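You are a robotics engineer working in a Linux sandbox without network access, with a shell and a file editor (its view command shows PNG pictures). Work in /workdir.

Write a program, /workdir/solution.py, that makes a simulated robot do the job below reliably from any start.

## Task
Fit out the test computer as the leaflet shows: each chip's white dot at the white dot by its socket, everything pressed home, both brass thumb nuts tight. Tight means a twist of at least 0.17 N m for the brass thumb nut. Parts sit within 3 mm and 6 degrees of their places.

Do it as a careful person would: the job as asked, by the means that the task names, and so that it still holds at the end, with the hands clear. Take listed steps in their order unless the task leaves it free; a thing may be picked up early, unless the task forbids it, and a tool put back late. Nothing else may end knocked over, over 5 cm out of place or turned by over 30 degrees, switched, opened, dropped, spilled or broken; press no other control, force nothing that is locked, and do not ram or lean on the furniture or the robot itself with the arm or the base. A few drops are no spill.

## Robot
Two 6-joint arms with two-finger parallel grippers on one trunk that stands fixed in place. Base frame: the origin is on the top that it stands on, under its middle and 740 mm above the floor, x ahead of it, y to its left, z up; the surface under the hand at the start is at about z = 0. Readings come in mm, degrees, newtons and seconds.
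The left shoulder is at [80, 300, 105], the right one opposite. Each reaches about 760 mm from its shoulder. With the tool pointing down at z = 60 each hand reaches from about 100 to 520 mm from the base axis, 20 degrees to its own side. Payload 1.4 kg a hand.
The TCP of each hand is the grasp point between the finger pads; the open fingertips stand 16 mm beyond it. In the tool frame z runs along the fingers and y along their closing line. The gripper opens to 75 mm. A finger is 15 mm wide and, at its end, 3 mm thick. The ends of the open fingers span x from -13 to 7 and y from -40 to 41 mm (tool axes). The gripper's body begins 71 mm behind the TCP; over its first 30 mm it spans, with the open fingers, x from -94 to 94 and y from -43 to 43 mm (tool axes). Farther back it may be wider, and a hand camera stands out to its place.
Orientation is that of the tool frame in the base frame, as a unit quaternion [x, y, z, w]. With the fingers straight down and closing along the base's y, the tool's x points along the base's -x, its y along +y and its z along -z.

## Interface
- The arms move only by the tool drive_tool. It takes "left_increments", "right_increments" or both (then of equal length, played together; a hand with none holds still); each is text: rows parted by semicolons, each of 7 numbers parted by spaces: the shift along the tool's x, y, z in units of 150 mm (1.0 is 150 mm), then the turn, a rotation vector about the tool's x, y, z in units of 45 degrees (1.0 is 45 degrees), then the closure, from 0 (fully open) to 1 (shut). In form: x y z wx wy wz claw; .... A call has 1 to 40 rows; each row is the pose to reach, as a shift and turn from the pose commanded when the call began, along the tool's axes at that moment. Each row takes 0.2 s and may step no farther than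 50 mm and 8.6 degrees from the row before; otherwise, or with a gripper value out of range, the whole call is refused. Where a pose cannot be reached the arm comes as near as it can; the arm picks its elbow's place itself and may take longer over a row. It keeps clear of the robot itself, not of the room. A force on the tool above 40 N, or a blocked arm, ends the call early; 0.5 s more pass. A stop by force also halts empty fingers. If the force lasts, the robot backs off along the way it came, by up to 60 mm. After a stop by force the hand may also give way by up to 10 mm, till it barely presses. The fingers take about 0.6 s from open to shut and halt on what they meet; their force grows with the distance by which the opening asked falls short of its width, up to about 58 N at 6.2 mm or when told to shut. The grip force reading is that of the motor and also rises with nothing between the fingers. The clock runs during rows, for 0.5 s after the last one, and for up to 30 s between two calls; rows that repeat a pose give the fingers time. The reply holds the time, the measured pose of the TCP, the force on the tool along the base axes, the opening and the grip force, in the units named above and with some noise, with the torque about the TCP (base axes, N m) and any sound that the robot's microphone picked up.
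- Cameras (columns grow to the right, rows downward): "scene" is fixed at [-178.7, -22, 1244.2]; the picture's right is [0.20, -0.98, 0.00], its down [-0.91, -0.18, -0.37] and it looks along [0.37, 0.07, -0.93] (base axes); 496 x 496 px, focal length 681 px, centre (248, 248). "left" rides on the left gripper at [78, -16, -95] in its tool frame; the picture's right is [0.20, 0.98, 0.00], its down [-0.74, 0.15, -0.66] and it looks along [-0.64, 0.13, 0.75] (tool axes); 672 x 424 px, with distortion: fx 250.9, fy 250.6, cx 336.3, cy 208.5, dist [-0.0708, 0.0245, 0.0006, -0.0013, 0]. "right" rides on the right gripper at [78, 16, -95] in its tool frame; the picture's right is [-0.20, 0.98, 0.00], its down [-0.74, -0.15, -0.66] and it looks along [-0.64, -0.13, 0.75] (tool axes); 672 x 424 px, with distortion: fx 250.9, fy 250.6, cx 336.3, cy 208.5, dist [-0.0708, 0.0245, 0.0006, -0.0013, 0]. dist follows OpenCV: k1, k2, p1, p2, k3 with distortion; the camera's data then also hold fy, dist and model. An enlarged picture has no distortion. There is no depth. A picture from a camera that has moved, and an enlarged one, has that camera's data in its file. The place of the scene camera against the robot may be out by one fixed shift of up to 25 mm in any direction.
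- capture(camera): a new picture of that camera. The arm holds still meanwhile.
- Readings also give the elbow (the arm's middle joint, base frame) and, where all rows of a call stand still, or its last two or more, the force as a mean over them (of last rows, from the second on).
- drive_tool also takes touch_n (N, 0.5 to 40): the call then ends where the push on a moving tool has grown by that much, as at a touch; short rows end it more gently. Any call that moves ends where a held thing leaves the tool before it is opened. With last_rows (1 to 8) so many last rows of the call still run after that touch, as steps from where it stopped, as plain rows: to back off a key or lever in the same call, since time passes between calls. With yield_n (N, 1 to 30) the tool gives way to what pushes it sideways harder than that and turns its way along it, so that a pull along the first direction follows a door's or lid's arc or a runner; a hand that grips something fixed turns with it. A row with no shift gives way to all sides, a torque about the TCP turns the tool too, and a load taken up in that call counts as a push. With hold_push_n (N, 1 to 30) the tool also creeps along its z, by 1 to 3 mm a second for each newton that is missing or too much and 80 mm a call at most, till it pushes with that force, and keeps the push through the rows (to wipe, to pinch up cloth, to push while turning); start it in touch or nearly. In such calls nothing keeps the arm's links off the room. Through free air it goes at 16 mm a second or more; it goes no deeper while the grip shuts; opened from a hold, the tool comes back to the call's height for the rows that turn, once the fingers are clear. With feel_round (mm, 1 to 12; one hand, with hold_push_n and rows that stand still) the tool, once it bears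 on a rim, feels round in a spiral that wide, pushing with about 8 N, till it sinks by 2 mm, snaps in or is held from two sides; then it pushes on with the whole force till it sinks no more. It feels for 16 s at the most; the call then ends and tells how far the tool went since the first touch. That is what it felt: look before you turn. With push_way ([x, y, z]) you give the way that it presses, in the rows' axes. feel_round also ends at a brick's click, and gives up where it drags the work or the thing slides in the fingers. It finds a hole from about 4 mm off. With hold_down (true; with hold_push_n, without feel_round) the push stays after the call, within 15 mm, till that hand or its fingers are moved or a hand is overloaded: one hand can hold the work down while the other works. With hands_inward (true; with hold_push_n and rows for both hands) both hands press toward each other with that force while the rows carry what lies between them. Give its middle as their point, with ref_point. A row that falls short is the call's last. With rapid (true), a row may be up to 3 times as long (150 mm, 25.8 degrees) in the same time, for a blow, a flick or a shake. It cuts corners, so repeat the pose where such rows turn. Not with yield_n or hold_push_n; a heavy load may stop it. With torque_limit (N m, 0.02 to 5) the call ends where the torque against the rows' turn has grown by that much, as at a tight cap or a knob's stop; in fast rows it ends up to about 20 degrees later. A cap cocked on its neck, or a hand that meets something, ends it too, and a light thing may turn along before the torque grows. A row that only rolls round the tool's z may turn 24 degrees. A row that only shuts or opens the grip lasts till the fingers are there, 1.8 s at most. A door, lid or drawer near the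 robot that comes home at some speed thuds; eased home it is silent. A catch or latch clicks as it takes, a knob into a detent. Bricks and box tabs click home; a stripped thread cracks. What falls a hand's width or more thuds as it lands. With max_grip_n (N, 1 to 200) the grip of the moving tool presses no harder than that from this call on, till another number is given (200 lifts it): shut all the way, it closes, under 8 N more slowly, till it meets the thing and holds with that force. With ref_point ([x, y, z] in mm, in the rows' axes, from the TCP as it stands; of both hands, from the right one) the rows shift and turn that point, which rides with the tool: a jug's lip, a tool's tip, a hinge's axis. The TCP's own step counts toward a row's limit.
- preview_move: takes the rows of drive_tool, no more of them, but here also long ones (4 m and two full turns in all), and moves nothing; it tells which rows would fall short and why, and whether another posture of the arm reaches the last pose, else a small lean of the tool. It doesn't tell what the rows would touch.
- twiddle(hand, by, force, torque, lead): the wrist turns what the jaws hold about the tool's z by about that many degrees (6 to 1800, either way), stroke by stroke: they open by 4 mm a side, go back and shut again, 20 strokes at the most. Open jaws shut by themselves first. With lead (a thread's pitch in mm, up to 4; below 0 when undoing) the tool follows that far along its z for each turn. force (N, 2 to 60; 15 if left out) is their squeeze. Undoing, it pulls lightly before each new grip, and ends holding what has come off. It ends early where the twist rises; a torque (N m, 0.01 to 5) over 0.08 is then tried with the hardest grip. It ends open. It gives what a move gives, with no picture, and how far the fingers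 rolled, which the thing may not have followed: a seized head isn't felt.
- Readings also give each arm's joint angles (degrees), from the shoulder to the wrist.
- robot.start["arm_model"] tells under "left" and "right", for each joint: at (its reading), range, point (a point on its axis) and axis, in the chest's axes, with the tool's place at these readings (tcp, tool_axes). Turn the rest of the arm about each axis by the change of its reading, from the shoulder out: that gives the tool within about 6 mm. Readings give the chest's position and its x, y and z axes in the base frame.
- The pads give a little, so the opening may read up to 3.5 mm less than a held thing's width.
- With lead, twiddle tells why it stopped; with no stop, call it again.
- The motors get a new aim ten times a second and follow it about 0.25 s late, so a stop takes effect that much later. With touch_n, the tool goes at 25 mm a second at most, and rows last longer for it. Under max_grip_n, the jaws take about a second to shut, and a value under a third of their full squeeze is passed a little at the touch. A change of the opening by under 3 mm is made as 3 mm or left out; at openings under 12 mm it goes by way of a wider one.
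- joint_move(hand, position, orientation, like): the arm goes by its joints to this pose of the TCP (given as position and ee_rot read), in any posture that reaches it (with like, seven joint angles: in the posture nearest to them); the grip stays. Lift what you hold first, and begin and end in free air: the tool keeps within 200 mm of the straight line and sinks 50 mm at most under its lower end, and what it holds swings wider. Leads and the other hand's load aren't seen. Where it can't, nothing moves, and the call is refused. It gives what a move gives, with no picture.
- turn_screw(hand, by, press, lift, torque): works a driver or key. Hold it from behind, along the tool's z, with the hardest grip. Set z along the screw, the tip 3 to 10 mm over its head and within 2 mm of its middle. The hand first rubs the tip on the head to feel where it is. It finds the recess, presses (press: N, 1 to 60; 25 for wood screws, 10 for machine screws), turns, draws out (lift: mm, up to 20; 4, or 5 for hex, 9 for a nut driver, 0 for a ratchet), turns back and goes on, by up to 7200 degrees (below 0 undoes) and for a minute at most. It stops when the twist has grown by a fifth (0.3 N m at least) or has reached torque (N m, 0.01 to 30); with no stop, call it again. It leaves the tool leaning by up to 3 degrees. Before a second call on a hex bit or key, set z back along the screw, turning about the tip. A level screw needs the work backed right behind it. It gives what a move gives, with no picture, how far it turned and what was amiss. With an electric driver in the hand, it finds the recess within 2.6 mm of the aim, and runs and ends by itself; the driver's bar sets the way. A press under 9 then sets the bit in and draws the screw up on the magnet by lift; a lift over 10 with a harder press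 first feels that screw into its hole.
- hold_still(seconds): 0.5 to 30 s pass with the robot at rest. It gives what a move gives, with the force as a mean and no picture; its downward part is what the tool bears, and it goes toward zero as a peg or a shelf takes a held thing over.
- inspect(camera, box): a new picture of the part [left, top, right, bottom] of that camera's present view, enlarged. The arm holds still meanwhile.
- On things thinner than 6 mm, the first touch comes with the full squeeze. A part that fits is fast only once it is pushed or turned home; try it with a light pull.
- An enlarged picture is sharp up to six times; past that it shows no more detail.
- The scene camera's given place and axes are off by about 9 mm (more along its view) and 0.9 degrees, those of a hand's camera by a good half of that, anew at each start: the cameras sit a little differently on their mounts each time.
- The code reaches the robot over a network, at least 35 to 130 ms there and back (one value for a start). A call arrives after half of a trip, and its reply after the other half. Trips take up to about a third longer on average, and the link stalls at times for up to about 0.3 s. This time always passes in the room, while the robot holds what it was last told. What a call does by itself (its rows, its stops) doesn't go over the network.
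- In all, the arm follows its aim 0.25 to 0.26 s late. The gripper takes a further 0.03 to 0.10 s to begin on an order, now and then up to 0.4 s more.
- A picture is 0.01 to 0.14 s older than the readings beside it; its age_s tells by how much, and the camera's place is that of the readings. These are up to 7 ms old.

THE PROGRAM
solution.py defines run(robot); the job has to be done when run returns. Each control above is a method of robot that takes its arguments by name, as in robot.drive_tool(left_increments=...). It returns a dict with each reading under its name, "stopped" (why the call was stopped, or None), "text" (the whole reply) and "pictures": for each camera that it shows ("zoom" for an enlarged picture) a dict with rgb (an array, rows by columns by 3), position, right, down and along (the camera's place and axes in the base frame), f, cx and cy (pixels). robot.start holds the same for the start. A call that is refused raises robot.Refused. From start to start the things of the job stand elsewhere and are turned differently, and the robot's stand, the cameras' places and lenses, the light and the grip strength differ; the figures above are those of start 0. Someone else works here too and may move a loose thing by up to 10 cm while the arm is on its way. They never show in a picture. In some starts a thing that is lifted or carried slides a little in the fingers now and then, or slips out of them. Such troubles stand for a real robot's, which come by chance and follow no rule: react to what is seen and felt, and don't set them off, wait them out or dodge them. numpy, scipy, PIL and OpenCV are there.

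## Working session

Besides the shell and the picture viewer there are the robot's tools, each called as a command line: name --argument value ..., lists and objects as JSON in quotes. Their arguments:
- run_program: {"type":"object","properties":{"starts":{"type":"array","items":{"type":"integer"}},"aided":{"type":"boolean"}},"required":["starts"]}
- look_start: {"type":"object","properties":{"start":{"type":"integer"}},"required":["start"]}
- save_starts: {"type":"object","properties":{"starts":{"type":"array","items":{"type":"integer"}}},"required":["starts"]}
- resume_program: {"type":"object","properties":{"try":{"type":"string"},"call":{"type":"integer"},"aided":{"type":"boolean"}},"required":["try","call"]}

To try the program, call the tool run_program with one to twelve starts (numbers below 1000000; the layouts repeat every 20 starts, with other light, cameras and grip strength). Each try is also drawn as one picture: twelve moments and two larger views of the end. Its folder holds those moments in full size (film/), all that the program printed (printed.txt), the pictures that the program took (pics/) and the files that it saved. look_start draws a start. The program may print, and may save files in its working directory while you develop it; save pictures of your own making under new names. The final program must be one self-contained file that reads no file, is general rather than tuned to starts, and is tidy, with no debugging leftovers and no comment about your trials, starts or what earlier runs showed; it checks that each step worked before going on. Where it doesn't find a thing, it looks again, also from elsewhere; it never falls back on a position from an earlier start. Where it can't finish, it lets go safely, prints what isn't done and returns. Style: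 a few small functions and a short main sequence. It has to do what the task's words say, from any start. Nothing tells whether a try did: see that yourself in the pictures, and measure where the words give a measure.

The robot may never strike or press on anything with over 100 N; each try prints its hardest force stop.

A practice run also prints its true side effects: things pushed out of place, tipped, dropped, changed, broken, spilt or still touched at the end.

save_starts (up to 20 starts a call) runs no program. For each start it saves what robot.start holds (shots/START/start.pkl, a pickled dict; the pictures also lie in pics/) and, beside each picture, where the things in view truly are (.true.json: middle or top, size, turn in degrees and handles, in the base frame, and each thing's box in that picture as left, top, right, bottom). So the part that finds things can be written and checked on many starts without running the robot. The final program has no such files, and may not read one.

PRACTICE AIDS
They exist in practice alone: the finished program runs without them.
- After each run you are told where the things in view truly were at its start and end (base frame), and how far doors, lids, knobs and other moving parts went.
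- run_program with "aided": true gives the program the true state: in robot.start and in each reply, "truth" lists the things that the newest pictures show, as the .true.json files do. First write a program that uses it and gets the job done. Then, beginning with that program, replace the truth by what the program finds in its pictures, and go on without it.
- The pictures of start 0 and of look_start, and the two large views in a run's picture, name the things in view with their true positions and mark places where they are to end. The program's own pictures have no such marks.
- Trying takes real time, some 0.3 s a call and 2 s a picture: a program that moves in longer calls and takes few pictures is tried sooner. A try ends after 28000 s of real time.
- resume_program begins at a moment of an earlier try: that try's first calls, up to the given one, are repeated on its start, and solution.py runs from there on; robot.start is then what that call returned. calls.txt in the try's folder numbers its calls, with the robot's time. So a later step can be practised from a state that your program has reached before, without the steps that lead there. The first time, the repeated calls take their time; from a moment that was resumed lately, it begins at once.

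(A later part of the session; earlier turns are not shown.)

```bash
cd /workdir && cat src/d_arm.py src/e_plan.py src/f_cell.py
```

```text
# ---------------------------------------------------------------- the arms

class Trouble(Exception):
    """A step did not work."""


class Lost(Trouble):
    """A thing is not where it was thought to be."""

    def __init__(self, thing):
        super().__init__(f"the {thing.kind.name if isinstance(thing, Part) else 'board, tray or rack'} is not where it was")
        self.thing = thing


SHOULDER, UPPER_ARM, FOREARM, ELBOW_BEND, WRIST_DROP, HAND = (20, 105), 264.0, 252.3, 13.72, 73.9, (44.05, 0, 166.1)
JOINTS = [0, 1, 3, 4, 5, 6]
OPENING = 75.0
FRICTION = np.array([0.17, 0.33, 0.25, 0.25, 0.3, 0.2])
STIFFNESS = np.array([85, 85, 85, 10, 10, 10]) * 1e3


def reachable(joints):
    if np.isnan(joints).any():
        raise Trouble("a place is out of reach")
    return joints


class Arm:
    """An arm with its hand camera. Poses that go in and out are true ones, as far as it is calibrated."""

    def __init__(self, robot, side):
        self.robot, self.side = robot, side
        model = robot.start["arm_model"][side]
        self.foot = complex(*model["point"][0][:2])
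        self.limits = np.array(model["range"])[JOINTS]
        self.offsets, self.camera_error, self.calibrated = np.zeros(6), np.eye(4), False
        self.opening, self.held, self.lag, self.tint, self.drift = OPENING, None, np.zeros(6), 1.0, np.eye(4)
        self.read(robot.start)
        self.told = self.forward(self.joints)
        self.lens = Picture(robot.start["pictures"][side])
        self.nominal_mount = inv(self.told) @ self.lens.pose

    def links(self, joints):
        """Elbow, wrist, centre of the hand's joints and the motor beside it, for each set of joint angles."""
        swing, upper, fore, pitch = np.radians(np.moveaxis(joints, -1, 0)[:4])
        spans = [UPPER_ARM * np.exp(1j * upper), FOREARM * np.exp(1j * (upper + fore - np.radians(ELBOW_BEND))),
                 WRIST_DROP * np.exp(1j * (upper + fore + pitch)), -65j * np.exp(1j * (upper + fore + pitch))]
        plane = SHOULDER[1] + 1j * SHOULDER[0] + np.cumsum(spans, 0)
        ground = self.foot + plane.imag * np.exp(-1j * swing)
        return np.stack([ground.real, ground.imag, plane.real], -1)

    def forward(self, joints):
        q = np.reshape(joints, (-1, 6))
        turn = (Rotation.from_euler("ZY", np.c_[-q[:, 0], q[:, 1:4].sum(1)], degrees=True)
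                * Rotation.from_euler("XZ", np.c_[90 - q[:, 4], -q[:, 5]], degrees=True))
        tools = np.tile(np.eye(4), (len(q), 1, 1))
        tools[:, :3, :3], tools[:, :3, 3] = turn.as_matrix(), self.links(q)[2] + turn.apply(HAND)
        return tools.reshape(np.shape(joints)[:-1] + (4, 4))

    def inverse(self, tools):
        """Joint angles for each tool pose; NaN where it is too far away."""
        t = np.reshape(tools, (-1, 4, 4))
        centre = t[:, :3, 3] - t[:, :3, :3] @ HAND
        ground = centre[:, 0] + 1j * centre[:, 1] - self.foot
        turn = Rotation.from_rotvec(np.outer(-np.angle(ground), (0, 0, 1))) * Rotation.from_matrix(t[:, :3, :3])
        pitch, yaw, roll = turn.as_euler("YXZ").T
        pitch %= 2 * np.pi
        span = centre[:, 2] - SHOULDER[1] + 1j * (abs(ground) - SHOULDER[0]) - WRIST_DROP * np.exp(1j * pitch)
        with np.errstate(invalid="ignore"):
            bend = np.arccos((abs(span) ** 2 - UPPER_ARM ** 2 - FOREARM ** 2) / (2 * UPPER_ARM * FOREARM))
            upper = np.angle(span / (UPPER_ARM + FOREARM * np.exp(1j * bend)))
        q = np.degrees([-np.angle(ground), upper, bend, pitch - upper - bend, -yaw, -roll]).T
        return (q + (0, 0, ELBOW_BEND, -ELBOW_BEND, 90, 0)).reshape(np.shape(tools)[:-2] + (6,))

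    def slack(self, joints):
        """Degrees left to the nearest limit, for true joint angles."""
        read = joints - self.offsets
        left = np.minimum(read - self.limits[:, 0], self.limits[:, 1] - read).min(-1)
        return np.nan_to_num(np.minimum(left, joints[..., 2] - 2 * ELBOW_BEND), nan=-90)

    @property
    def tool(self):
        return self.drift @ self.forward(self.joints + self.offsets)

    def aim(self, tool):
        """What the motors read when the tool truly has this pose, near the present one."""
        return reachable(self.inverse(inv(self.drift) @ tool)) - self.offsets

    @property
    def mount(self):
        return self.nominal_mount @ self.camera_error

    def read(self, reply):
        tool = pose(reply[f"{self.side}_position"], Rotation.from_quat(reply[f"{self.side}_ee_rot"]).as_rotvec(degrees=True))
        self.joints, self.width = self.inverse(tool), reply[f"{self.side}_grip_width"]
        self.force, self.reply = np.array(reply[f"{self.side}_force"]), reply
        self.twist = reply[f"{self.side}_wrist_torque"][2]

    def drive(self, path, **options):
        """Plays a path of joint angles, as the motors read them. Tells whether it ran to its end."""
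        tools = self.forward(np.array(path))
        for first in range(0, len(tools), 40):
            steps = inv(self.told) @ tools[first:first + 40]
            rows = [np.r_[step[:3, 3] / 150, turn_of(step) / 45, 1 - self.opening / OPENING] for step in steps]
            text = ";".join(" ".join(f"{value:.5f}" for value in row) for row in rows)
            self.read(self.robot.drive_tool(**{f"{self.side}_increments": text}, **options))
            stopped = self.reply["stopped"] or "out of reach" in self.reply["text"]
            self.told = self.forward(self.joints) if stopped else self.told @ steps[-1]
            if self.held and self.width < 0.15 * self.held.kind.width:
                part, self.held = self.held, None
                raise Lost(part)
            if stopped:
                return False
        return True

    def sweep(self, stops, stride=35.0):
        """Rows that go by the joints from the present command through these stops, with a pause at each."""
        path = [self.inverse(self.told)]
        for stop in stops:
            for count in itertools.count(1):
                rows = np.linspace(path[-1], stop, count + 1)
                tools = self.forward(rows)
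                turns = Rotation.from_matrix((inv(tools[:-1]) @ tools[1:])[:, :3, :3]).magnitude()
                if norm(np.diff(tools[:, :3, 3], axis=0), axis=1).max() < stride and np.degrees(turns.max()) < 7.5:
                    break
            path += [*rows[1:], stop]
        return path[1:]

    def slide(self, shift, stride=4.0):
        """Moves the command in a straight line by this shift."""
        count = int(norm(shift) / stride) + 1
        line = [pose(np.multiply(shift, k / count)) @ self.told for k in [*range(1, count + 1), count]]
        return self.drive(reachable(self.inverse(line)))

    def strain(self, joints, force, point):
        """By how much each joint has to be told beyond its place to push down with this force at this point of the tool."""
        heights = (self.forward(joints + self.offsets + np.r_[np.zeros((1, 6)), 1e-3 * np.eye(6)]) @ np.r_[point, 1])[:, 2]
        return np.degrees(np.degrees((heights[0] - heights[1:]) / 1e-3) * force / STIFFNESS)

    def follow(self, tools, force=0):
        """Goes through these poses, which lie near the present one and near each other, bearing down with this force."""
        stops = [stop + self.lag + self.strain(stop, force, (0, 0, 10)) for stop in self.aim(np.array(tools))]
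        return self.drive(self.sweep(stops[:1], 4) + [*stops[1:], stops[-1]])

    def press(self, force, point):
        """Pushes straight down at this point of the tool, and eases off again."""
        rest = self.inverse(self.told)
        self.drive(self.sweep([rest + self.strain(self.joints, force, point)], 4))
        self.drive(self.sweep([rest], 10))

    def grip(self, opening, force=200):
        self.opening = float(np.clip(opening, 0, OPENING))
        self.drive([self.inverse(self.told)] * 6, max_grip_n=force)

    def settle(self, tool, points=((0, 0, 16),), within=0.6, tries=5, rise=5):
        """Comes down onto a pose, again and again till these points of the tool are within so much of their places.

        Each joint always arrives from the same side, so that its friction can be made up for."""
        goal = self.aim(tool)
        lifted = self.aim(raised(tool, rise)) - goal
        side = np.where(lifted > (0.05, 0.2, 0.05, 0.05, 0.05, 0.05), 1, -1)
        run_up = side * np.maximum(abs(lifted), 2 * FRICTION + (0.2, 0.6, 0.4, 0.3, 0.2, 0.2))
        for attempt in range(tries):
            aim = goal + self.lag - side * FRICTION
            if not self.drive(self.sweep([aim + run_up]) + [aim + run_up * share for share in (0.6, 0.3, 0.1, 0, 0)]):
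                raise Trouble("the hand met something")
            self.lag = np.clip(self.lag + 0.6 * (goal - self.joints), -1.5, 1.5)
            miss = carry(self.tool, points) - carry(tool, points)
            if norm(miss * (1, 1, 0.4), axis=1).max() < within * (1 + 0.1 * attempt):
                return

    def look(self, points):
        """An enlarged picture of these points."""
        self.lens.pose = self.tool @ self.mount
        return self.true_view(self.robot.inspect(camera=self.side, box=self.lens.frame(points))["pictures"]["zoom"])

    def glance(self, joints, points):
        """An enlarged picture of these points from a posture nearby, to which the way is clear."""
        rest = self.inverse(self.told)
        self.drive(self.sweep([joints - self.offsets]))
        picture = self.look(points)
        self.drive(self.sweep([rest]))
        return picture

    def true_view(self, data):
        picture = Picture(data, self.tint)
        picture.pose = self.tool @ inv(self.forward(self.joints)) @ picture.given @ self.camera_error
        return picture

    def fingers(self, tool):
        return [Thing(FINGERS[side], tool @ flat(0, side * max(self.width, 0) / 2)) for side in (-1, 1)]

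    def hand(self, picture):
        tool = picture.pose @ inv(self.mount)
        return self.fingers(tool) + [Thing(PALM_SHAPE, tool)]


# ---------------------------------------------------------------- keeping clear

MARGINS = np.array([1, 4, 12, 42])
MAP_CORNER, MAP_SIZE = np.array([-300, -700]), (1100, 1700)
TUCKED = (-20, 85, 70)
PARKED = np.array([0, *TUCKED, 90, 0.0])
SHOWING, WATCHING = np.array([42, 15, 70, 80, 90, 0.0]), np.array([-45, -20, 85, 78, 90, 0.0])    # for the left arm to show, the right to watch
TIP_SKIN = {side: skin(finger(side)[:1], 2) for side in (-1, 1)}
FINGER_SKIN = {side: skin([(np.concatenate([corners for corners, _ in finger(side)[1:]]), BLACK)], 7) for side in (-1, 1)}
BODY_SKIN = skin(PALM + WRIST, 8)
# The left hand's core and one of its fingers, as the robot itself keeps them off its bases and arms.
CORE_SKIN = skin([box(71, -19, -117, -84, 27, 8, BLACK), box(-46, 0, -90, -74, 82, 63, BLACK)], 20)
JAW_SKIN = skin([box(-42, 8, -67, -51, 83, 15, BLACK), box(-18, 1.5, -27, -8, 32, 3, BLACK)], 20)


class Relief:
    """The height of whatever stands on the table, widened by each of the margins."""

    def __init__(self, things):
        solids = [carry(thing.pose, corners) for thing in things for corners in thing.shape.corners]
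        heights = np.zeros(MAP_SIZE, np.float32)
        for corners in sorted(solids, key=lambda corners: corners[:, 2].max()):
            outline = cv2.convexHull(np.rint(16 * (corners[:, :2] - MAP_CORNER)[:, ::-1]).astype(np.int32))
            cv2.fillConvexPoly(heights, outline, corners[:, 2].max(), shift=4)
        self.maps = np.array([cv2.dilate(heights, np.ones((2 * m - 1,) * 2, np.uint8)) + m - 1 for m in MARGINS])

    def intrusion(self, points, level):
        """How deep the deepest of each set of points lies within the margin of that level."""
        x, y = np.moveaxis(np.clip(np.rint(points[..., :2] - MAP_CORNER).astype(int), 0, np.subtract(MAP_SIZE, 1)), -1, 0)
        return np.maximum(self.maps[level, x, y] - points[..., 2], 0).max(-1)


def distance(points, a, b):
    """From the nearest of each set of points to the line from a to b."""
    share = np.clip(((points - a) * (b - a)).sum(-1) / ((b - a) ** 2).sum(-1), 0, 1)
    return norm(points - a - share[..., None] * (b - a), axis=-1).min(-1)


def placed(tools, points):
    return points @ tools[:, :3, :3].transpose(0, 2, 1) + tools[:, None, :3, 3]


def elbow_room(arm, joints, opening):
    """For each set of true joint angles: by how much the hand stays off the bases and its own upper arm, truly and as read."""
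    jaw, both = JAW_SKIN + (0, opening / 2, 0), np.r_[joints, joints - arm.offsets]
    hand = placed(arm.forward(both), np.r_[CORE_SKIN, jaw, jaw * (1, -1, 1)] * (1, np.sign(arm.foot.imag), 1))
    ground = arm.foot + 22 * np.exp(-1j * np.radians(both[:, :1]))
    shoulder = np.stack([ground.real, ground.imag, np.full(ground.shape, SHOULDER[1])], -1)
    room = [norm(np.maximum(abs(abs(hand) - (58, 300, 0)) - (39, 102, 61), 0), axis=2).min(1) - 7,
            norm(hand - shoulder, axis=2).min(1) - 54, distance(hand, shoulder, arm.links(both)[0][:, None]) - 38]
    return np.reshape(room, (6, -1)).min(0)


def intrusion(arm, joints, relief, opening, load=None, wide=False):
    """For each set of true joint angles: how deep hand, load or arm reach into the relief, or into the room
    that is kept round this arm and round the other one, which is parked. Fingertips and load count five times."""
    tools, (elbow, wrist, centre, motor) = arm.forward(joints), arm.links(joints)
    tips, rest = (np.concatenate([part[side] + (0, side * opening / 2, 0) for side in (-1, 1)]) for part in (TIP_SKIN, FINGER_SKIN))
    fine, hand = placed(tools, tips if load is None else np.r_[tips, load]), placed(tools, np.r_[rest, BODY_SKIN])
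    bones = np.stack([*np.linspace(elbow, wrist, 5), centre, motor], 1)
    depths = [5 * relief.intrusion(fine, np.where(wide, 2, 0)[..., None]), relief.intrusion(hand, np.where(wide, 2, 1)[..., None]),
              relief.intrusion(bones, 3), np.where(wide, 12, 1) - elbow_room(arm, joints, opening)]
    other = np.array([*[(arm.foot.real, arm.foot.imag, z) for z in (0, SHOULDER[1])], *arm.links(PARKED)[:3],
                      *carry(arm.forward(PARKED), [(40, 0, -100), (0, 0, 0)])]) * (1, -1, 1)
    for a, b in zip(other, other[1:]):
        depths += [78 - distance(hand[:, ::12], a, b), 120 - distance(bones, a, b)]
    return np.max(depths, 0)


def lifted(arm, tools, height):
    """Tool poses raised by this height; close to the arm's base they also draw away from it, between the fingers."""
    out, along = (tools[..., :3, 3] - (arm.foot.real, arm.foot.imag, 0)) * (1, 1, 0), np.cross(tools[..., :3, 1], (0, 0, 1))
    radius, moved = norm(out, axis=-1), np.array(tools)
    moved[..., :3, 3] += height * (along * ((along * out).sum(-1) / radius * np.clip((150 - radius) / 40, 0, 1))[..., None] + (0, 0, 1))
    return moved


def above(arm, joints, height):
    """The posture that lifts the tool by this height, as nearly as the joints allow."""
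    higher = arm.inverse(lifted(arm, arm.forward(joints), height))
    higher = np.where(np.isnan(higher).any(-1, keepdims=True), joints - (0, height / 8, 0, 0, 0, 0), higher)
    return np.clip(higher, arm.limits[:, 0] + arm.offsets + 2, arm.limits[:, 1] + arm.offsets - 2)


def detours(arm, joints):
    """Ways out from a posture, each a list of stops: straight up, then folded back, swung aside or tucked in high."""
    ways = []
    for higher in [joints] + [above(arm, joints, height) for height in (25, 60, 110)]:
        ways += [[higher], [higher, higher - (0, 12, 0, 0, 0, 0)], [higher, np.r_[joints[0], TUCKED, joints[4:]]]]
    aside = [[higher, higher + (swing, 0, 0, 0, 0, 0), np.r_[joints[0] + swing, TUCKED, joints[4:]]] for swing in (-25, 25)]
    return ways + aside + [[higher, np.r_[joints[0], TUCKED, 90, 0]]]


def route(arm, goal, relief, load=None):
    """Stops, as true joint angles, on a clear way to the goal."""
    start, opening = arm.joints + arm.offsets, max(arm.width, arm.opening)
    ends = arm.forward(np.array([start, goal]))[:, :3, 3]

    @functools.cache
    def fault(a, b):
        joints = np.linspace(a, b, int(abs(np.subtract(b, a) * (1, 1, 1, 0.6, 0.5, 0.4)).max() / 1.5) + 2)
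        away = norm(arm.forward(joints)[:, None, :3, 3] - ends, axis=2).min(1)
        near = np.minimum(intrusion(arm, joints, relief, opening, load, away > 45), 4)[away > 6].sum()
        return near and near / 20 + np.minimum(intrusion(arm, joints, relief, opening, load), 4)[away > 6].sum()

    ways = [[start, *out, *back[::-1], goal] for out in detours(arm, start) for back in detours(arm, goal)]
    least, best = 8 + 8 * min(intrusion(arm, start[None], relief, arm.width, load)[0], 4), None
    for way in sorted(ways, key=lambda way: abs(np.diff(way, axis=0))[:, :4].max(1).sum()):
        legs = [(tuple(a), tuple(b)) for a, b in zip(way, way[1:]) if abs(b - a).max() > 1e-6]
        if all(total < least for total in itertools.accumulate(fault(*leg) for leg in legs)):
            least, best = sum(fault(*leg) for leg in legs), [np.array(b) for _, b in legs]
            if least == 0:
                break
    if best is None:
        raise Trouble("there is no clear way")
    return best or [goal]


def viewpoints(arm, target, distances, relief):
    """True joint angles from which the camera sees the target above the fingers, and its lines of sight."""
    sight, tools = arm.mount[:3, :3] @ (0, -0.243, 0.97), []
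    for bearing, dip, bank, reach in itertools.product(range(0, 360, 20), (40, 55, 70, 85), (-20, 0, 20), distances):
        tool = flat(0, 0, 0, bearing) @ pose(turn=(bank, 0, 0)) @ pose(turn=(0, 180 + dip - 63, 0))
        tool[:3, 3] = target - tool[:3, :3] @ (arm.mount[:3, 3] + reach * sight)
        tools.append(tool)
    joints = arm.inverse(np.array(tools))
    rows = np.flatnonzero(arm.slack(joints) > 4)
    rows = rows[intrusion(arm, joints[rows], relief, OPENING, wide=True) == 0] if len(rows) else rows
    return joints[rows], np.array(tools)[rows, :3, :3] @ sight


def back_off(arm, height):
    arm.drive(arm.sweep([above(arm, arm.inverse(arm.told), height)], 4))


# ---------------------------------------------------------------- the cell

def corners_of(thing, margin=0.0):
    low, high = thing.shape.bounds[:, 0].min(0) - margin, thing.shape.bounds[:, 1].max(0) + margin
    return carry(thing.pose, list(itertools.product(*zip(low, high))))


def within(part, thing, margin):
    """Which points of the part lie in the box round the thing, widened by this margin."""
    points, bounds = carry(inv(thing.pose) @ part.pose, part.kind.skin), thing.shape.bounds
    return np.all((points > bounds[:, 0].min(0) - margin) & (points < bounds[:, 1].max(0) + margin), axis=1)


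def table_tint(picture, board):
    """The colour cast of a picture, from the table round the board."""
    around = [(u, v, 0) for u in range(-380, 381, 20) for v in range(-300, 191, 20) if abs(u) > 135 or abs(v) > 115]
    pixels = picture.pixels(carry(board, around))
    colours = picture.sample(pixels[None])[0][picture.holds(pixels)]
    like = likeness(colours, TABLE)
    tint = np.median(np.exp(colours[like >= np.median(like)]) - DARK, axis=0) / TABLE[:3]
    return tint / tint.mean()


def find_board(picture, others, middle, span, doubt):
    """The board's pose as this picture has it, and the score of that."""
    best = 0.0, None
    for _, place in itertools.islice(spot(picture, BOARD, flat(*middle, 0, -90), span, 4, 30), 3):
        found = fit(picture, [Thing(BOARD, place)], others, doubt, tries=10, enough=0.65)
        best = max(best, (found.score, found.motion @ place), key=lambda pair: pair[0])
        if best[0] > 0.6:
            break
    return best


class Cell:
    """The two arms and all that is known of the things on the table."""

    def __init__(self, robot):
        self.robot, self.arms = robot, [Arm(robot, side) for side in ("left", "right")]
        self.board, self.holders, self.parts, self.sightings = Thing(BOARD, None), [], [], []
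        self.searched, self.active, self.setbacks, self.chance = set(), self.arms[0], 0, np.random.default_rng(0)
        self.scene, self.bound_for, self.misses = Picture(robot.start["pictures"]["scene"]), None, []

    def things(self, *without):
        return [thing for thing in [self.board, *self.holders, *self.parts] if thing.pose is not None and thing not in without]

    def relief(self, *without):
        """What the arms have to keep clear of, with room for tray and rack as long as they have not been found."""
        fixed = [Thing(ROOM, self.board.pose), Thing(STANDS, np.eye(4))] + [Thing(CLUTTER, self.board.pose)] * (len(self.holders) < 2)
        return Relief(self.things(self.active.held, *without) + fixed)

    def shift(self, thing, motion):
        """Moves a thing on the table, with the parts that are in it, by the level share of this motion."""
        moved = motion @ thing.pose
        motion = flat(*moved[:2, 3], thing.pose[2, 3], heading(motion[:, 0])) @ pose(-thing.pose[:3, 3])
        for part in self.contents(thing):
            part.pose, part.seen_from = motion @ part.pose, None if part.seen_from is None else carry(motion, part.seen_from)
        thing.pose = motion @ thing.pose
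        return motion

    def contents(self, thing):
        """The parts that stand in a thing, or lie on or against it."""
        return [part for part in self.parts if part.holder is thing or (
            part.holder is None and part is not thing and part.in_hand is None and within(part, thing, 4).any())]

    def travel(self, arm, joints):
        load = None if arm.held is None else carry(arm.held.in_hand, arm.held.kind.skin)
        stops = route(arm, reachable(joints), self.relief(), load)
        arm.drift = np.eye(4)
        if not arm.drive(arm.sweep([stop - arm.offsets for stop in stops])) or norm(gap(arm.tool, arm.forward(joints))[:3]) > 25:
            raise Trouble("the arm was stopped on its way")

    def try_travel(self, arm, joints):
        with contextlib.suppress(Trouble):
            self.travel(arm, joints)
            return True
        return False

    def look_elsewhere(self, arm, point, along, distances=(200, 260)):
        """Takes the camera to some other place nearby from which it sees this point, if it can along this line."""
        joints, sights = viewpoints(arm, point, distances, self.relief())
        away = norm(joints - arm.joints, axis=1)
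        order = np.argsort(away / 100 + 3 * (away < 20) - 2 * abs(sights @ along) + self.chance.random(len(joints)) / 2)
        any(self.try_travel(arm, joints[k]) for k in order[:3])

    def other(self, arm):
        return self.arms[arm is self.arms[0]]

    def take_up(self, arm):
        """Gets the other arm out of this one's way."""
        self.park(self.other(arm))
        self.active = arm

    def park(self, arm):
        if abs(arm.joints + arm.offsets - PARKED).max() > 6:
            self.travel(arm, PARKED)

    def calibrate(self, arm):
        """Looks at the board and the fingers in many postures, and solves for joint offsets and camera mount."""
        self.take_up(arm)
        targets = carry(self.board.pose, [(u, v, PCB) for u, v in ((0, 0), (-60, -30), (60, -30), (40, 40))])
        relief = self.relief()
        views = [viewpoints(arm, target, (190, 250, 330), relief)[0] for target in targets]
        choices, taken, seen = np.concatenate(views), [], 0
        cameras = arm.forward(choices) @ arm.mount
        merit = cameras[:, 2, 3] - 2 * norm(np.cross(cameras[:, :3, 3] - targets[0], cameras[:, :3, :3] @ (0, -0.3, 0.95)), axis=1)
        for _ in range(20):
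            taken.append(choices[merit.argmax()])
            merit = norm((choices[:, None] - taken) * (1.5, 1, 1, 1, 1.5, 0.5), axis=2).min(1)
            if not self.try_travel(arm, taken[-1]):
                continue
            if seen < 4:
                arm.grip((OPENING, 45, 20, 60)[seen])
            if self.sight_board(arm, seen):
                seen += 1
                if seen <= 4:
                    self.sight_fingers(arm)
            if seen >= 9:
                arm.calibrated = True
                return
        raise Trouble(f"the {arm.side} camera does not find the board")

    def sight_board(self, arm, seen):
        picture = arm.look(corners_of(self.board, 10 if seen else 150))
        others = arm.hand(picture) + self.things(self.board)
        if seen:
            doubt = (8, 8, 8, 2, 2, 2) if seen < 4 else (3, 3, 3, 0.8, 0.8, 0.8)
            place = self.board.pose
        else:
            doubt, (_, place) = (3, 3, 3, 1, 1, 1), find_board(picture, others, self.board.pose[:2, 3], 220, (8, 8, 8, 2.5, 2.5, 4))
            if place is None:
                return False
        found = fit(picture, [Thing(BOARD, place)], others, doubt, picture.pose, tries=12, enough=0.65)
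        if found.score < 0.5 or found.count < 80:
            return False
        if not seen:
            arm.tint = table_tint(picture, found.motion @ place)
        self.add_sighting(arm, picture, found, place, (0.7, 0.7, 0.7, 0.2, 0.2, 0.2))
        return True

    def sight_fingers(self, arm):
        picture = arm.look(carry(arm.tool, list(itertools.product((7,), (-50, 50), (20, -35)))))
        *fingers, palm = arm.hand(picture)
        found = fit(picture, fingers, [palm] + self.things(), (4, 4, 4, 0.4, 0.4, 0.4), picture.pose, tries=10)
        if found.score > 0.55:
            self.add_sighting(arm, picture, found, palm.pose, (0.1, 0.1, 0.3, 0.02, 0.02, 0.1), False)

    def add_sighting(self, arm, picture, found, place, noise, of_board=True):
        spread = inv(found.weight + 1e-3 * np.eye(6)) + np.diag(np.square(noise))
        seen = inv(picture.pose) @ found.motion @ place
        self.sightings.append((arm, arm.joints, picture.given, inv(seen), np.linalg.cholesky(inv(spread)).T, of_board))
        self.solve()

    def solve(self):
        """The joint offsets, camera mounts and board pose that suit all sightings best."""
        def misses(values):
            rows = [values[:24] / np.tile([2] * 6 + [4] * 3 + [0.5] * 3, 2)]
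            for arm, own in zip(self.arms, values[:24].reshape(2, 12)):
                arm.offsets, arm.camera_error = own[:6], pose(own[6:9], own[9:])
            self.board.pose = flat(*values[24:26], 0, values[26])
            for arm, joints, given, seen, weight, of_board in self.sightings:
                read, true = arm.forward(np.array([joints, joints + arm.offsets]))
                expected = inv(true @ inv(read) @ given @ arm.camera_error) @ self.board.pose if of_board else inv(arm.mount)
                rows.append(weight @ gap(np.eye(4), expected @ seen))
            return np.concatenate(rows)

        now = [np.r_[arm.offsets, gap(np.eye(4), arm.camera_error)] for arm in self.arms]
        start = np.r_[now[0], now[1], self.board.pose[:2, 3], heading(self.board.pose[:, 0])]
        misses(least_squares(misses, start, loss="soft_l1", f_scale=2, ftol=1e-4, max_nfev=12).x)
```

```bash
cd /workdir && cat src/g_survey.py src/j_main.py
```

```text
# ---------------------------------------------------------------- finding things

AREA = np.array([(u, v, 0) for u in range(-385, 386, 35) for v in range(-370, 191, 35)])
LOOKOUTS = np.array([(swing, *bend, pitch, yaw, roll) for swing, bend, pitch, yaw, roll in itertools.product(
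    range(-140, 141, 20), ((-20, 85), (-15, 120), (0, 90), (15, 90), (25, 60), (35, 60)), (35, 60, 83), (70, 90, 110), (-100, -50, 0, 50, 100))])


def fitted_as(part):
    return FUSE if part.kind is LYING_FUSE else part.kind


def missing(cell):
    """The holders and kinds of parts that are yet to be found."""
    wanted = Counter(kind for kind, _ in SEATS) - Counter(map(fitted_as, cell.parts))
    return [shape for shape in (TRAY, RACK) if all(holder.shape is not shape for holder in cell.holders)] + list(wanted.elements())


def in_view(arm, cameras, points):
    """For each camera pose and point, from 0 to 1: how well the point shows past the fingers."""
    offsets = points - cameras[:, None, :3, 3]
    x, y, z = np.moveaxis(offsets @ cameras[:, :3, :3], -1, 0)
    distance, (wide, high) = norm(offsets, axis=2), arm.lens.centre / arm.lens.f * 0.9
    shown = (abs(x) < wide * z) & (abs(y) < high * z) & ((y < -0.15 * z) | (abs(x) > 0.8 * z))
    return shown * np.clip((520 - distance) / 120, 0, 1) * np.clip(-offsets[..., 2] / distance / 0.2 - 2.8, 0, 1)


def resting(relief, part, eye):
    """The poses along the line of sight in which a part would rest on what is there, the nearest to this one first."""
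    ray = part.pose[:3, 3] - eye
    shifts = np.outer(np.arange(-25, 25, 0.25), ray / -ray[2])
    sunk = np.r_[False, relief.intrusion(carry(part.pose, part.kind.skin) + shifts[1:, None], 0) > 0.3, True]
    return [pose(shift) @ part.pose for shift in sorted(shifts[np.diff(sunk.astype(int)) > 0], key=norm)]


def alone(relief, part):
    """Whether a part lies on the table, with nothing beside it that it could lean on."""
    return part.pose[2, 3] < 1 and relief.intrusion(carry(raised(part.pose, -part.pose[2, 3]), part.kind.skin), 1) <= MARGINS[1] + 2


def admit(cell, part):
    """Adds a part to the known ones, if such a one is missing and there is room for it."""
    if fitted_as(part) in missing(cell) and all(within(part, other, (0.5, 0.5, -1)).mean() < 0.1 for other in cell.parts):
        log("FOUND", part.kind.name, "stock" if part.holder else "loose", gap(np.eye(4), inv(part.holder.pose) @ part.pose if part.holder else part.pose))
        cell.parts.append(part)


def middle_of(kind):
    return pose(kind.shape.bounds[0].mean(0))


def fit_holder(cell, arm, holder, doubt):
    picture = arm.look(corners_of(holder, 3 * doubt))
    found = fit(picture, [holder, Thing(COVER[holder.shape], holder.pose)], arm.hand(picture) + cell.things(holder),
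                (doubt, doubt, 0.5, 0.3, 0.3, doubt * 0.6), tries=10, enough=0.8)
    return picture, found


def find_holder(cell, arm, holder, least):
    _, found = fit_holder(cell, arm, holder, 7)
    if found.score > least and found.count > 150:
        cell.shift(holder, found.motion)
        cell.holders.append(holder)


def find_stock(cell, arm, holder, least):
    """Looks for the missing parts in the places that this holder has for them."""
    picture, found = fit_holder(cell, arm, holder, 3)
    if found.score < 0.65 or found.count < 100:
        return
    picture.pose = cell.shift(holder, found.motion) @ inv(found.motion) @ picture.pose
    others, wanted = arm.hand(picture) + cell.things(), missing(cell)
    guesses = [Part(kind, holder.pose @ place, holder) for kind, place in STOCK[holder.shape] if kind in wanted]
    fits = [(fit(picture, [part], others, PLAY[holder.shape]), part) for part in guesses]
    for found, part in sorted(fits, key=lambda pair: -pair[0].score):
        part.pose = found.motion @ part.pose
        if found.score > least and found.count > 40 and right_colour(picture, part, arm.hand(picture) + cell.things()):
            log("score", part.kind.name, found.score, found.count)
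            admit(cell, part)


def fit_loose(cell, arm, picture, part, guesses):
    """Gives the part the pose that fits best, from guesses with their doubt and its frame, either way round.

    Tells the score, and by how much the other way round falls short of it."""
    others, middle, ways = arm.hand(picture) + cell.things(part), middle_of(part.kind), []
    for turn in (0, 180) if part.kind in (LYING_FUSE, *CHIPS) else (0,):
        fits = []
        for guess, doubt, frame in guesses:
            guess = guess @ middle @ flat(0, 0, 0, turn) @ inv(middle)
            found = fit(picture, [Thing(part.shape, guess)], others, doubt, frame, 8, 0.85)
            fits.append((found.score * (found.count > 25), found.motion @ guess))
        ways.append(max(fits, key=lambda pair: pair[0]))
    score, part.pose = max(ways, key=lambda pair: pair[0])
    log("score", part.kind.name, [round(way[0], 2) for way in ways], gap(np.eye(4), part.pose))
    return score * right_colour(picture, part, others), abs(score - (min(way[0] for way in ways) if ways[1:] else 0))


def in_full_view(arm, picture, part):
    pixels = picture.pixels(carry(part.pose, part.kind.skin))
    return np.mean(picture.holds(pixels) & (cast(picture, pixels, arm.hand(picture))[2] < 0)) > 0.85


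def find_loose(cell, arm, part, least):
    """Looks closely at a place where a part may lie: flat on the table, else on or against another thing."""
    picture, relief, middle = arm.look(corners_of(part, 15)), Relief(cell.things()), middle_of(part.kind)
    span, part.seen_from = 0.6 * np.ptp(part.kind.skin, axis=0).max() + 15, picture.pose[:3, 3]
    _, part.pose = next(spot(picture, part.shape, part.pose @ flat(*middle[:2, 3]), span, 0.7), (0, part.pose))
    if in_full_view(arm, picture, part):
        guesses = [(guess, (3, 3, 3, *[0.5 if alone(relief, Part(part.kind, guess)) else 12] * 2, 6), guess @ middle)
                   for guess in resting(relief, part, part.seen_from)[:3]]
        if fit_loose(cell, arm, picture, part, guesses)[0] > least - 0.2:
            part.pose = resting(relief, part, part.seen_from)[0]
            admit(cell, part)


def parallax(part, eyes):
    """The sine of the angle between the first line of sight to a part and those from these places."""
    first, rays = part.seen_from - part.pose[:3, 3], eyes - part.pose[:3, 3]
    return norm(np.cross(first, rays), axis=-1) / norm(first) / norm(rays, axis=-1)


def confirm(cell, arm, part, least):
    """A second look at a loose part, from elsewhere, tells how far off along the first line of sight it lies."""
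    picture, middle = arm.look(corners_of(part, 15)), part.pose @ middle_of(part.kind)
    if not in_full_view(arm, picture, part):
        return
    frame = pose(middle[:3, 3], Rotation.align_vectors([part.seen_from - middle[:3, 3]], [(0, 0, 1)])[0].as_rotvec(degrees=True))
    relief = Relief(cell.things(part))
    level = alone(relief, part)
    guess = (part.pose, (4, 4, 2, 0.5, 0.5, 4), middle) if level else (part.pose, (1.5, 1.5, 7, 8, 8, 8), frame)
    score, lead = fit_loose(cell, arm, picture, part, [guess])
    if score < least - 0.25:
        log("DROPPED", part.kind.name)
        cell.parts.remove(part)
        return
    rest = resting(relief, part, picture.pose[:3, 3])[0]
    part.pose = rest if level or part.pose[2, 3] - rest[2, 3] < 2.5 else part.pose
    part.seen_from = None if lead > 0.1 else picture.pose[:3, 3]
    log("CONFIRMED", part.kind.name, level, gap(np.eye(4), part.pose))


def candidates(cell, arm, picture, shape, turn):
    """Likely places on the table that no known thing accounts for."""
    screens = arm.hand(picture) + [Thing(ROOM, cell.board.pose), Thing(STANDS, np.eye(4))]
    for score, place in itertools.islice(spot(picture, shape, cell.board.pose @ flat(0, -90), 480, 2, turn), 30):
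        middle = carry(place, shape.bounds[0].mean(0))
        near = norm(carry(cell.board.pose, AREA) - middle, axis=1).min() < 35 and norm(middle - picture.pose[:3, 3]) < 520
        _, paint, (seen,) = cast(picture, picture.pixels(middle[None]), screens + cell.things())
        on_top = seen >= len(screens) and score > 0.3 and likeness(np.log(paint[0, :3] + DARK), shape.paints[0]) < 0.3
        if score > 0.15 and near and (seen < 0 or on_top):
            log("candidate", score, middle, seen)
            yield place


def unsure(cell):
    return [part for part in cell.parts if part.seen_from is not None]


def lacking(cell):
    """The known holders that may hold a missing part."""
    return [holder for holder in cell.holders if any(kind in missing(cell) for kind, _ in STOCK[holder.shape])]


def search(cell, arm, least):
    """Looks for all that is missing in the present view; a fit has to have about the least score."""
    picture = arm.true_view(arm.robot.inspect(camera=arm.side, box=[0, 0, *map(int, arm.lens.size)])["pictures"]["zoom"])
    found = fit(picture, [cell.board], arm.hand(picture) + cell.things(cell.board), (2, 2, 2, 0.7, 0.7, 0.7), picture.pose, 4)
    if found.score > 0.5 and found.count > 60:
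        arm.drift, picture.pose = inv(found.motion) @ arm.drift, inv(found.motion) @ picture.pose
    for shape in (RACK, TRAY):
        for place in itertools.islice(candidates(cell, arm, picture, shape, 45), 3 * (shape in missing(cell))):
            if shape in missing(cell):
                find_holder(cell, arm, Thing(shape, place), least)
    for holder in cell.holders:
        shown = in_view(arm, picture.pose[None], carry(holder.pose, holder.shape.points[::20])).mean()
        if shown > 0.3:
            find_stock(cell, arm, holder, least)
        if shown > 0.7:
            cell.searched.add(holder.shape)
    for part in unsure(cell):
        if in_view(arm, picture.pose[None], part.pose[None, :3, 3]) > 0.7 and parallax(part, picture.pose[:3, 3]) > 0.3:
            confirm(cell, arm, part, least)
    for kind in (BAR, SINK, NUT, FUSE, *CHIPS * (TRAY in cell.searched)):
        loose = LYING_FUSE if kind is FUSE else kind
        for place in itertools.islice(candidates(cell, arm, picture, loose.shape, 90), 3 * (kind in missing(cell))):
            if kind in missing(cell):
                find_loose(cell, arm, Part(loose, place), least)


def survey(cell, enough, around):
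    """Looks over the table from one place after another, first around this point, till enough() holds."""
    points = carry(cell.board.pose, AREA)
    need = 0.1 + np.exp(-(norm(points - around, axis=1) / 250) ** 2)
    lookouts = list(itertools.product(cell.arms, LOOKOUTS))
    cameras = np.concatenate([arm.forward(LOOKOUTS) @ arm.mount for arm in cell.arms])
    views, eyes, fresh = in_view(cell.arms[0], cameras, points), cameras[:, :3, 3], np.ones(len(cameras))
    for count in range(20):
        if enough() and not unsure(cell):
            return
        focus = sum(0.8 ** count * (norm(points - holder.pose[:3, 3], axis=1) < 100) for holder in lacking(cell))
        merit = views @ (need + focus) * (not enough())
        for part in unsure(cell):
            shown = in_view(cell.arms[0], cameras, corners_of(part, 15)).min(1) * np.clip(parallax(part, eyes) / 0.15 - 2, 0, 1)
            merit += shown * 2000 / norm(eyes - part.pose[:3, 3], axis=1)
        merit *= fresh * np.repeat((1, 0.7) if cell.active.side == "right" else (1, 0.4), len(LOOKOUTS))
        relief = cell.relief()
        best = next(k for k in np.argsort(-merit) if intrusion(lookouts[k][0], lookouts[k][1][None], relief, OPENING, wide=True)[0] == 0)
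        arm, joints = lookouts[best]
        fresh *= 1 - np.exp(-(norm(eyes - eyes[best], axis=1) / 30) ** 2)
        cell.take_up(arm)
        if cell.try_travel(arm, joints):
            log("LOOKOUT", arm.side, joints)
            search(cell, arm, max(0.8 - 0.02 * count, 0.6))
            need *= 1 - 0.75 * views[best]


def look_for(cell, gone, around):
    """Forgets where a thing was, with all that was in it, and finds whatever is missing."""
    cell.parts = [part for part in cell.parts if gone is None or gone not in (part, part.holder)]
    cell.holders = [holder for holder in cell.holders if holder is not gone]
    survey(cell, lambda: not missing(cell), around)


# ---------------------------------------------------------------- the job

def set_up(cell):
    score, cell.board.pose = find_board(cell.scene, [], (300, 100), 450, (10, 10, 0.3, 0.1, 0.1, 4))
    if score < 0.2:
        cell.scene = Picture(cell.robot.capture(camera="scene")["pictures"]["scene"])
        score, cell.board.pose = find_board(cell.scene, [], (300, 100), 450, (10, 10, 0.3, 0.1, 0.1, 4))
    if cell.board.pose is None:
        raise Trouble("the board is not in sight")
    for arm in cell.arms:
        cell.calibrate(arm)
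    cell.take_up(cell.arms[0])
    survey(cell, lambda: not missing(cell), cell.board.pose[:3, 3])


def fetch(cell, kind, place):
    """Gets a part of this kind into the hand that can seat it. Tells its place, as turned to suit the grip."""
    for _ in range(5):
        move = choose(cell, kind, cell.board.pose @ place)
        log("MOVE", kind.name, move.arm.side, move.direct, "grip" if move.width else "DRAG", move.cost, gap(np.eye(4), move.start), (move.goal - move.start)[:2, 3], "tilt", turn_of(flat(0, 0, 0, 90 - heading(move.grip[:, 1])) @ move.grip @ pose(turn=(0, 180, 0)))[1], move.grip[:3, 3])
        (pick if move.width else drag)(cell, move)
        if move.direct:
            if move.part.kind is LYING_FUSE:
                stand_up(cell, move.arm, lean(move.hold))
            return inv(cell.board.pose) @ move.goal
        if move.width:
            put_down(cell, move.arm, move.goal)
    raise Trouble(f"the {kind.name} can't be brought to its seat")


def bring(cell, kind, place):
    """Has a part of this kind in hand: the one that is held, if it is bound for this place. Tells the arm, the part and its seat."""
    if cell.active.held and (cell.bound_for is None or norm(gap(cell.bound_for, place)[:3]) > 1):
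        set_aside(cell, cell.active)
    if not cell.active.held:
        cell.bound_for = None
        cell.bound_for = fetch(cell, kind, place)
    return cell.active, cell.active.held, cell.board.pose @ cell.bound_for


def needs_regrip(cell, place):
    """Whether there is no room at this place for a hand that holds a fuse by its sides, and none stands ready to be taken by its faces."""
    seat, relief = cell.board.pose @ place, cell.relief()
    room = min(plan(cell, arm, relief, Part(FUSE, raised(seat, 20)), seat, FUSE).cost for arm in cell.arms)
    return room > 18 and not any(part.kind is FUSE for part in cell.parts)


def fit_part(cell, kind, place):
    arm, part, seat = bring(cell, kind, place)
    (start_nut if kind is NUT else insert)(cell, arm, seat)
    let_go(arm)
    (screw_on if kind is NUT else press_home)(cell, arm, part, seat)
    part.holder = cell.board
    if norm(gap(seat, arm.drift @ seat)[:2]) > 5:
        arm.drift = cell.shift(cell.board, inv(arm.drift)) @ arm.drift
    return part


def set_aside(cell, arm):
    """Puts the held part down on the table. One that can't stand there is forgotten."""
    part, relief = arm.held, cell.relief()
    places = np.array([flat(*place, yaw) for place in free_places(cell, arm)[:30] for yaw in range(0, 360, 30)])
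    costs = hurdle(arm, np.array([raised(places, height) for height in (0, 14)]).swapaxes(0, 1) @ inv(part.in_hand), relief, arm.width + 12)
    put_down(cell, arm, places[costs.argmin()])
    if part.kind in (FUSE, MEMORY, *CARDS):
        cell.parts.remove(part)


def find_board_again(cell, arm):
    for _ in range(6):
        cell.look_elsewhere(arm, cell.board.pose[:3, 3], (0, 0, 1), (300, 380))
        picture = arm.look(corners_of(cell.board, 120))
        score, place = find_board(picture, arm.hand(picture), cell.board.pose[:2, 3], 220, (4, 4, 2, 0.6, 0.6, 4))
        if score > 0.45:
            cell.shift(cell.board, place @ inv(cell.board.pose))
            return
    raise Trouble("the board is not in sight")


def recover(cell, trouble):
    """Backs off, frees the hand unless it is worth another try, and looks for whatever is no longer where it was."""
    arm, gone = cell.active, getattr(trouble, "thing", None)
    around = arm.tool[:3, 3]
    if not arm.held:
        arm.grip(max(arm.width, 12) + 10)
    back_off(arm, 25)
    if gone is cell.board:
        return find_board_again(cell, arm)
    if arm.held and arm.held.kind in (MEMORY, *CARDS):
        return
    if arm.held:
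        set_aside(cell, arm)
    look_for(cell, gone, around)


def do_step(cell, kind, place):
    trouble = None
    for cell.setbacks in range(7):
        try:
            if trouble:
                recover(cell, trouble)
            if place is FUSE_PLACES[0] and needs_regrip(cell, place):
                fit_part(cell, kind, FUSE_PLACES[1]).holder = None
            return fit_part(cell, kind, place)
        except (Trouble, cell.robot.Refused) as caught:
            log("TROUBLE", repr(caught)[:80])
            trouble = caught
    raise Trouble(f"the {kind.name} can't be fitted ({trouble})")


def stand_back(cell):
    arm = cell.active
    with contextlib.suppress(Trouble, cell.robot.Refused):
        if arm.held:
            set_aside(cell, arm)
    with contextlib.suppress(Trouble, cell.robot.Refused):
        arm.grip(max(arm.width, 30))
        cell.park(arm)


def run(robot):
    cell, left = Cell(robot), list(SEATS)
    try:
        set_up(cell)
        while left:
            do_step(cell, *left[0])
            left.pop(0)
        print("Done: every part is home and both thumb nuts are tight.")
    except (Trouble, robot.Refused) as trouble:
        print(f"Stopped: {trouble}. Not fitted: {', '.join(kind.name for kind, _ in left)}.")
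    if cell.board.pose is not None:
        stand_back(cell)
```

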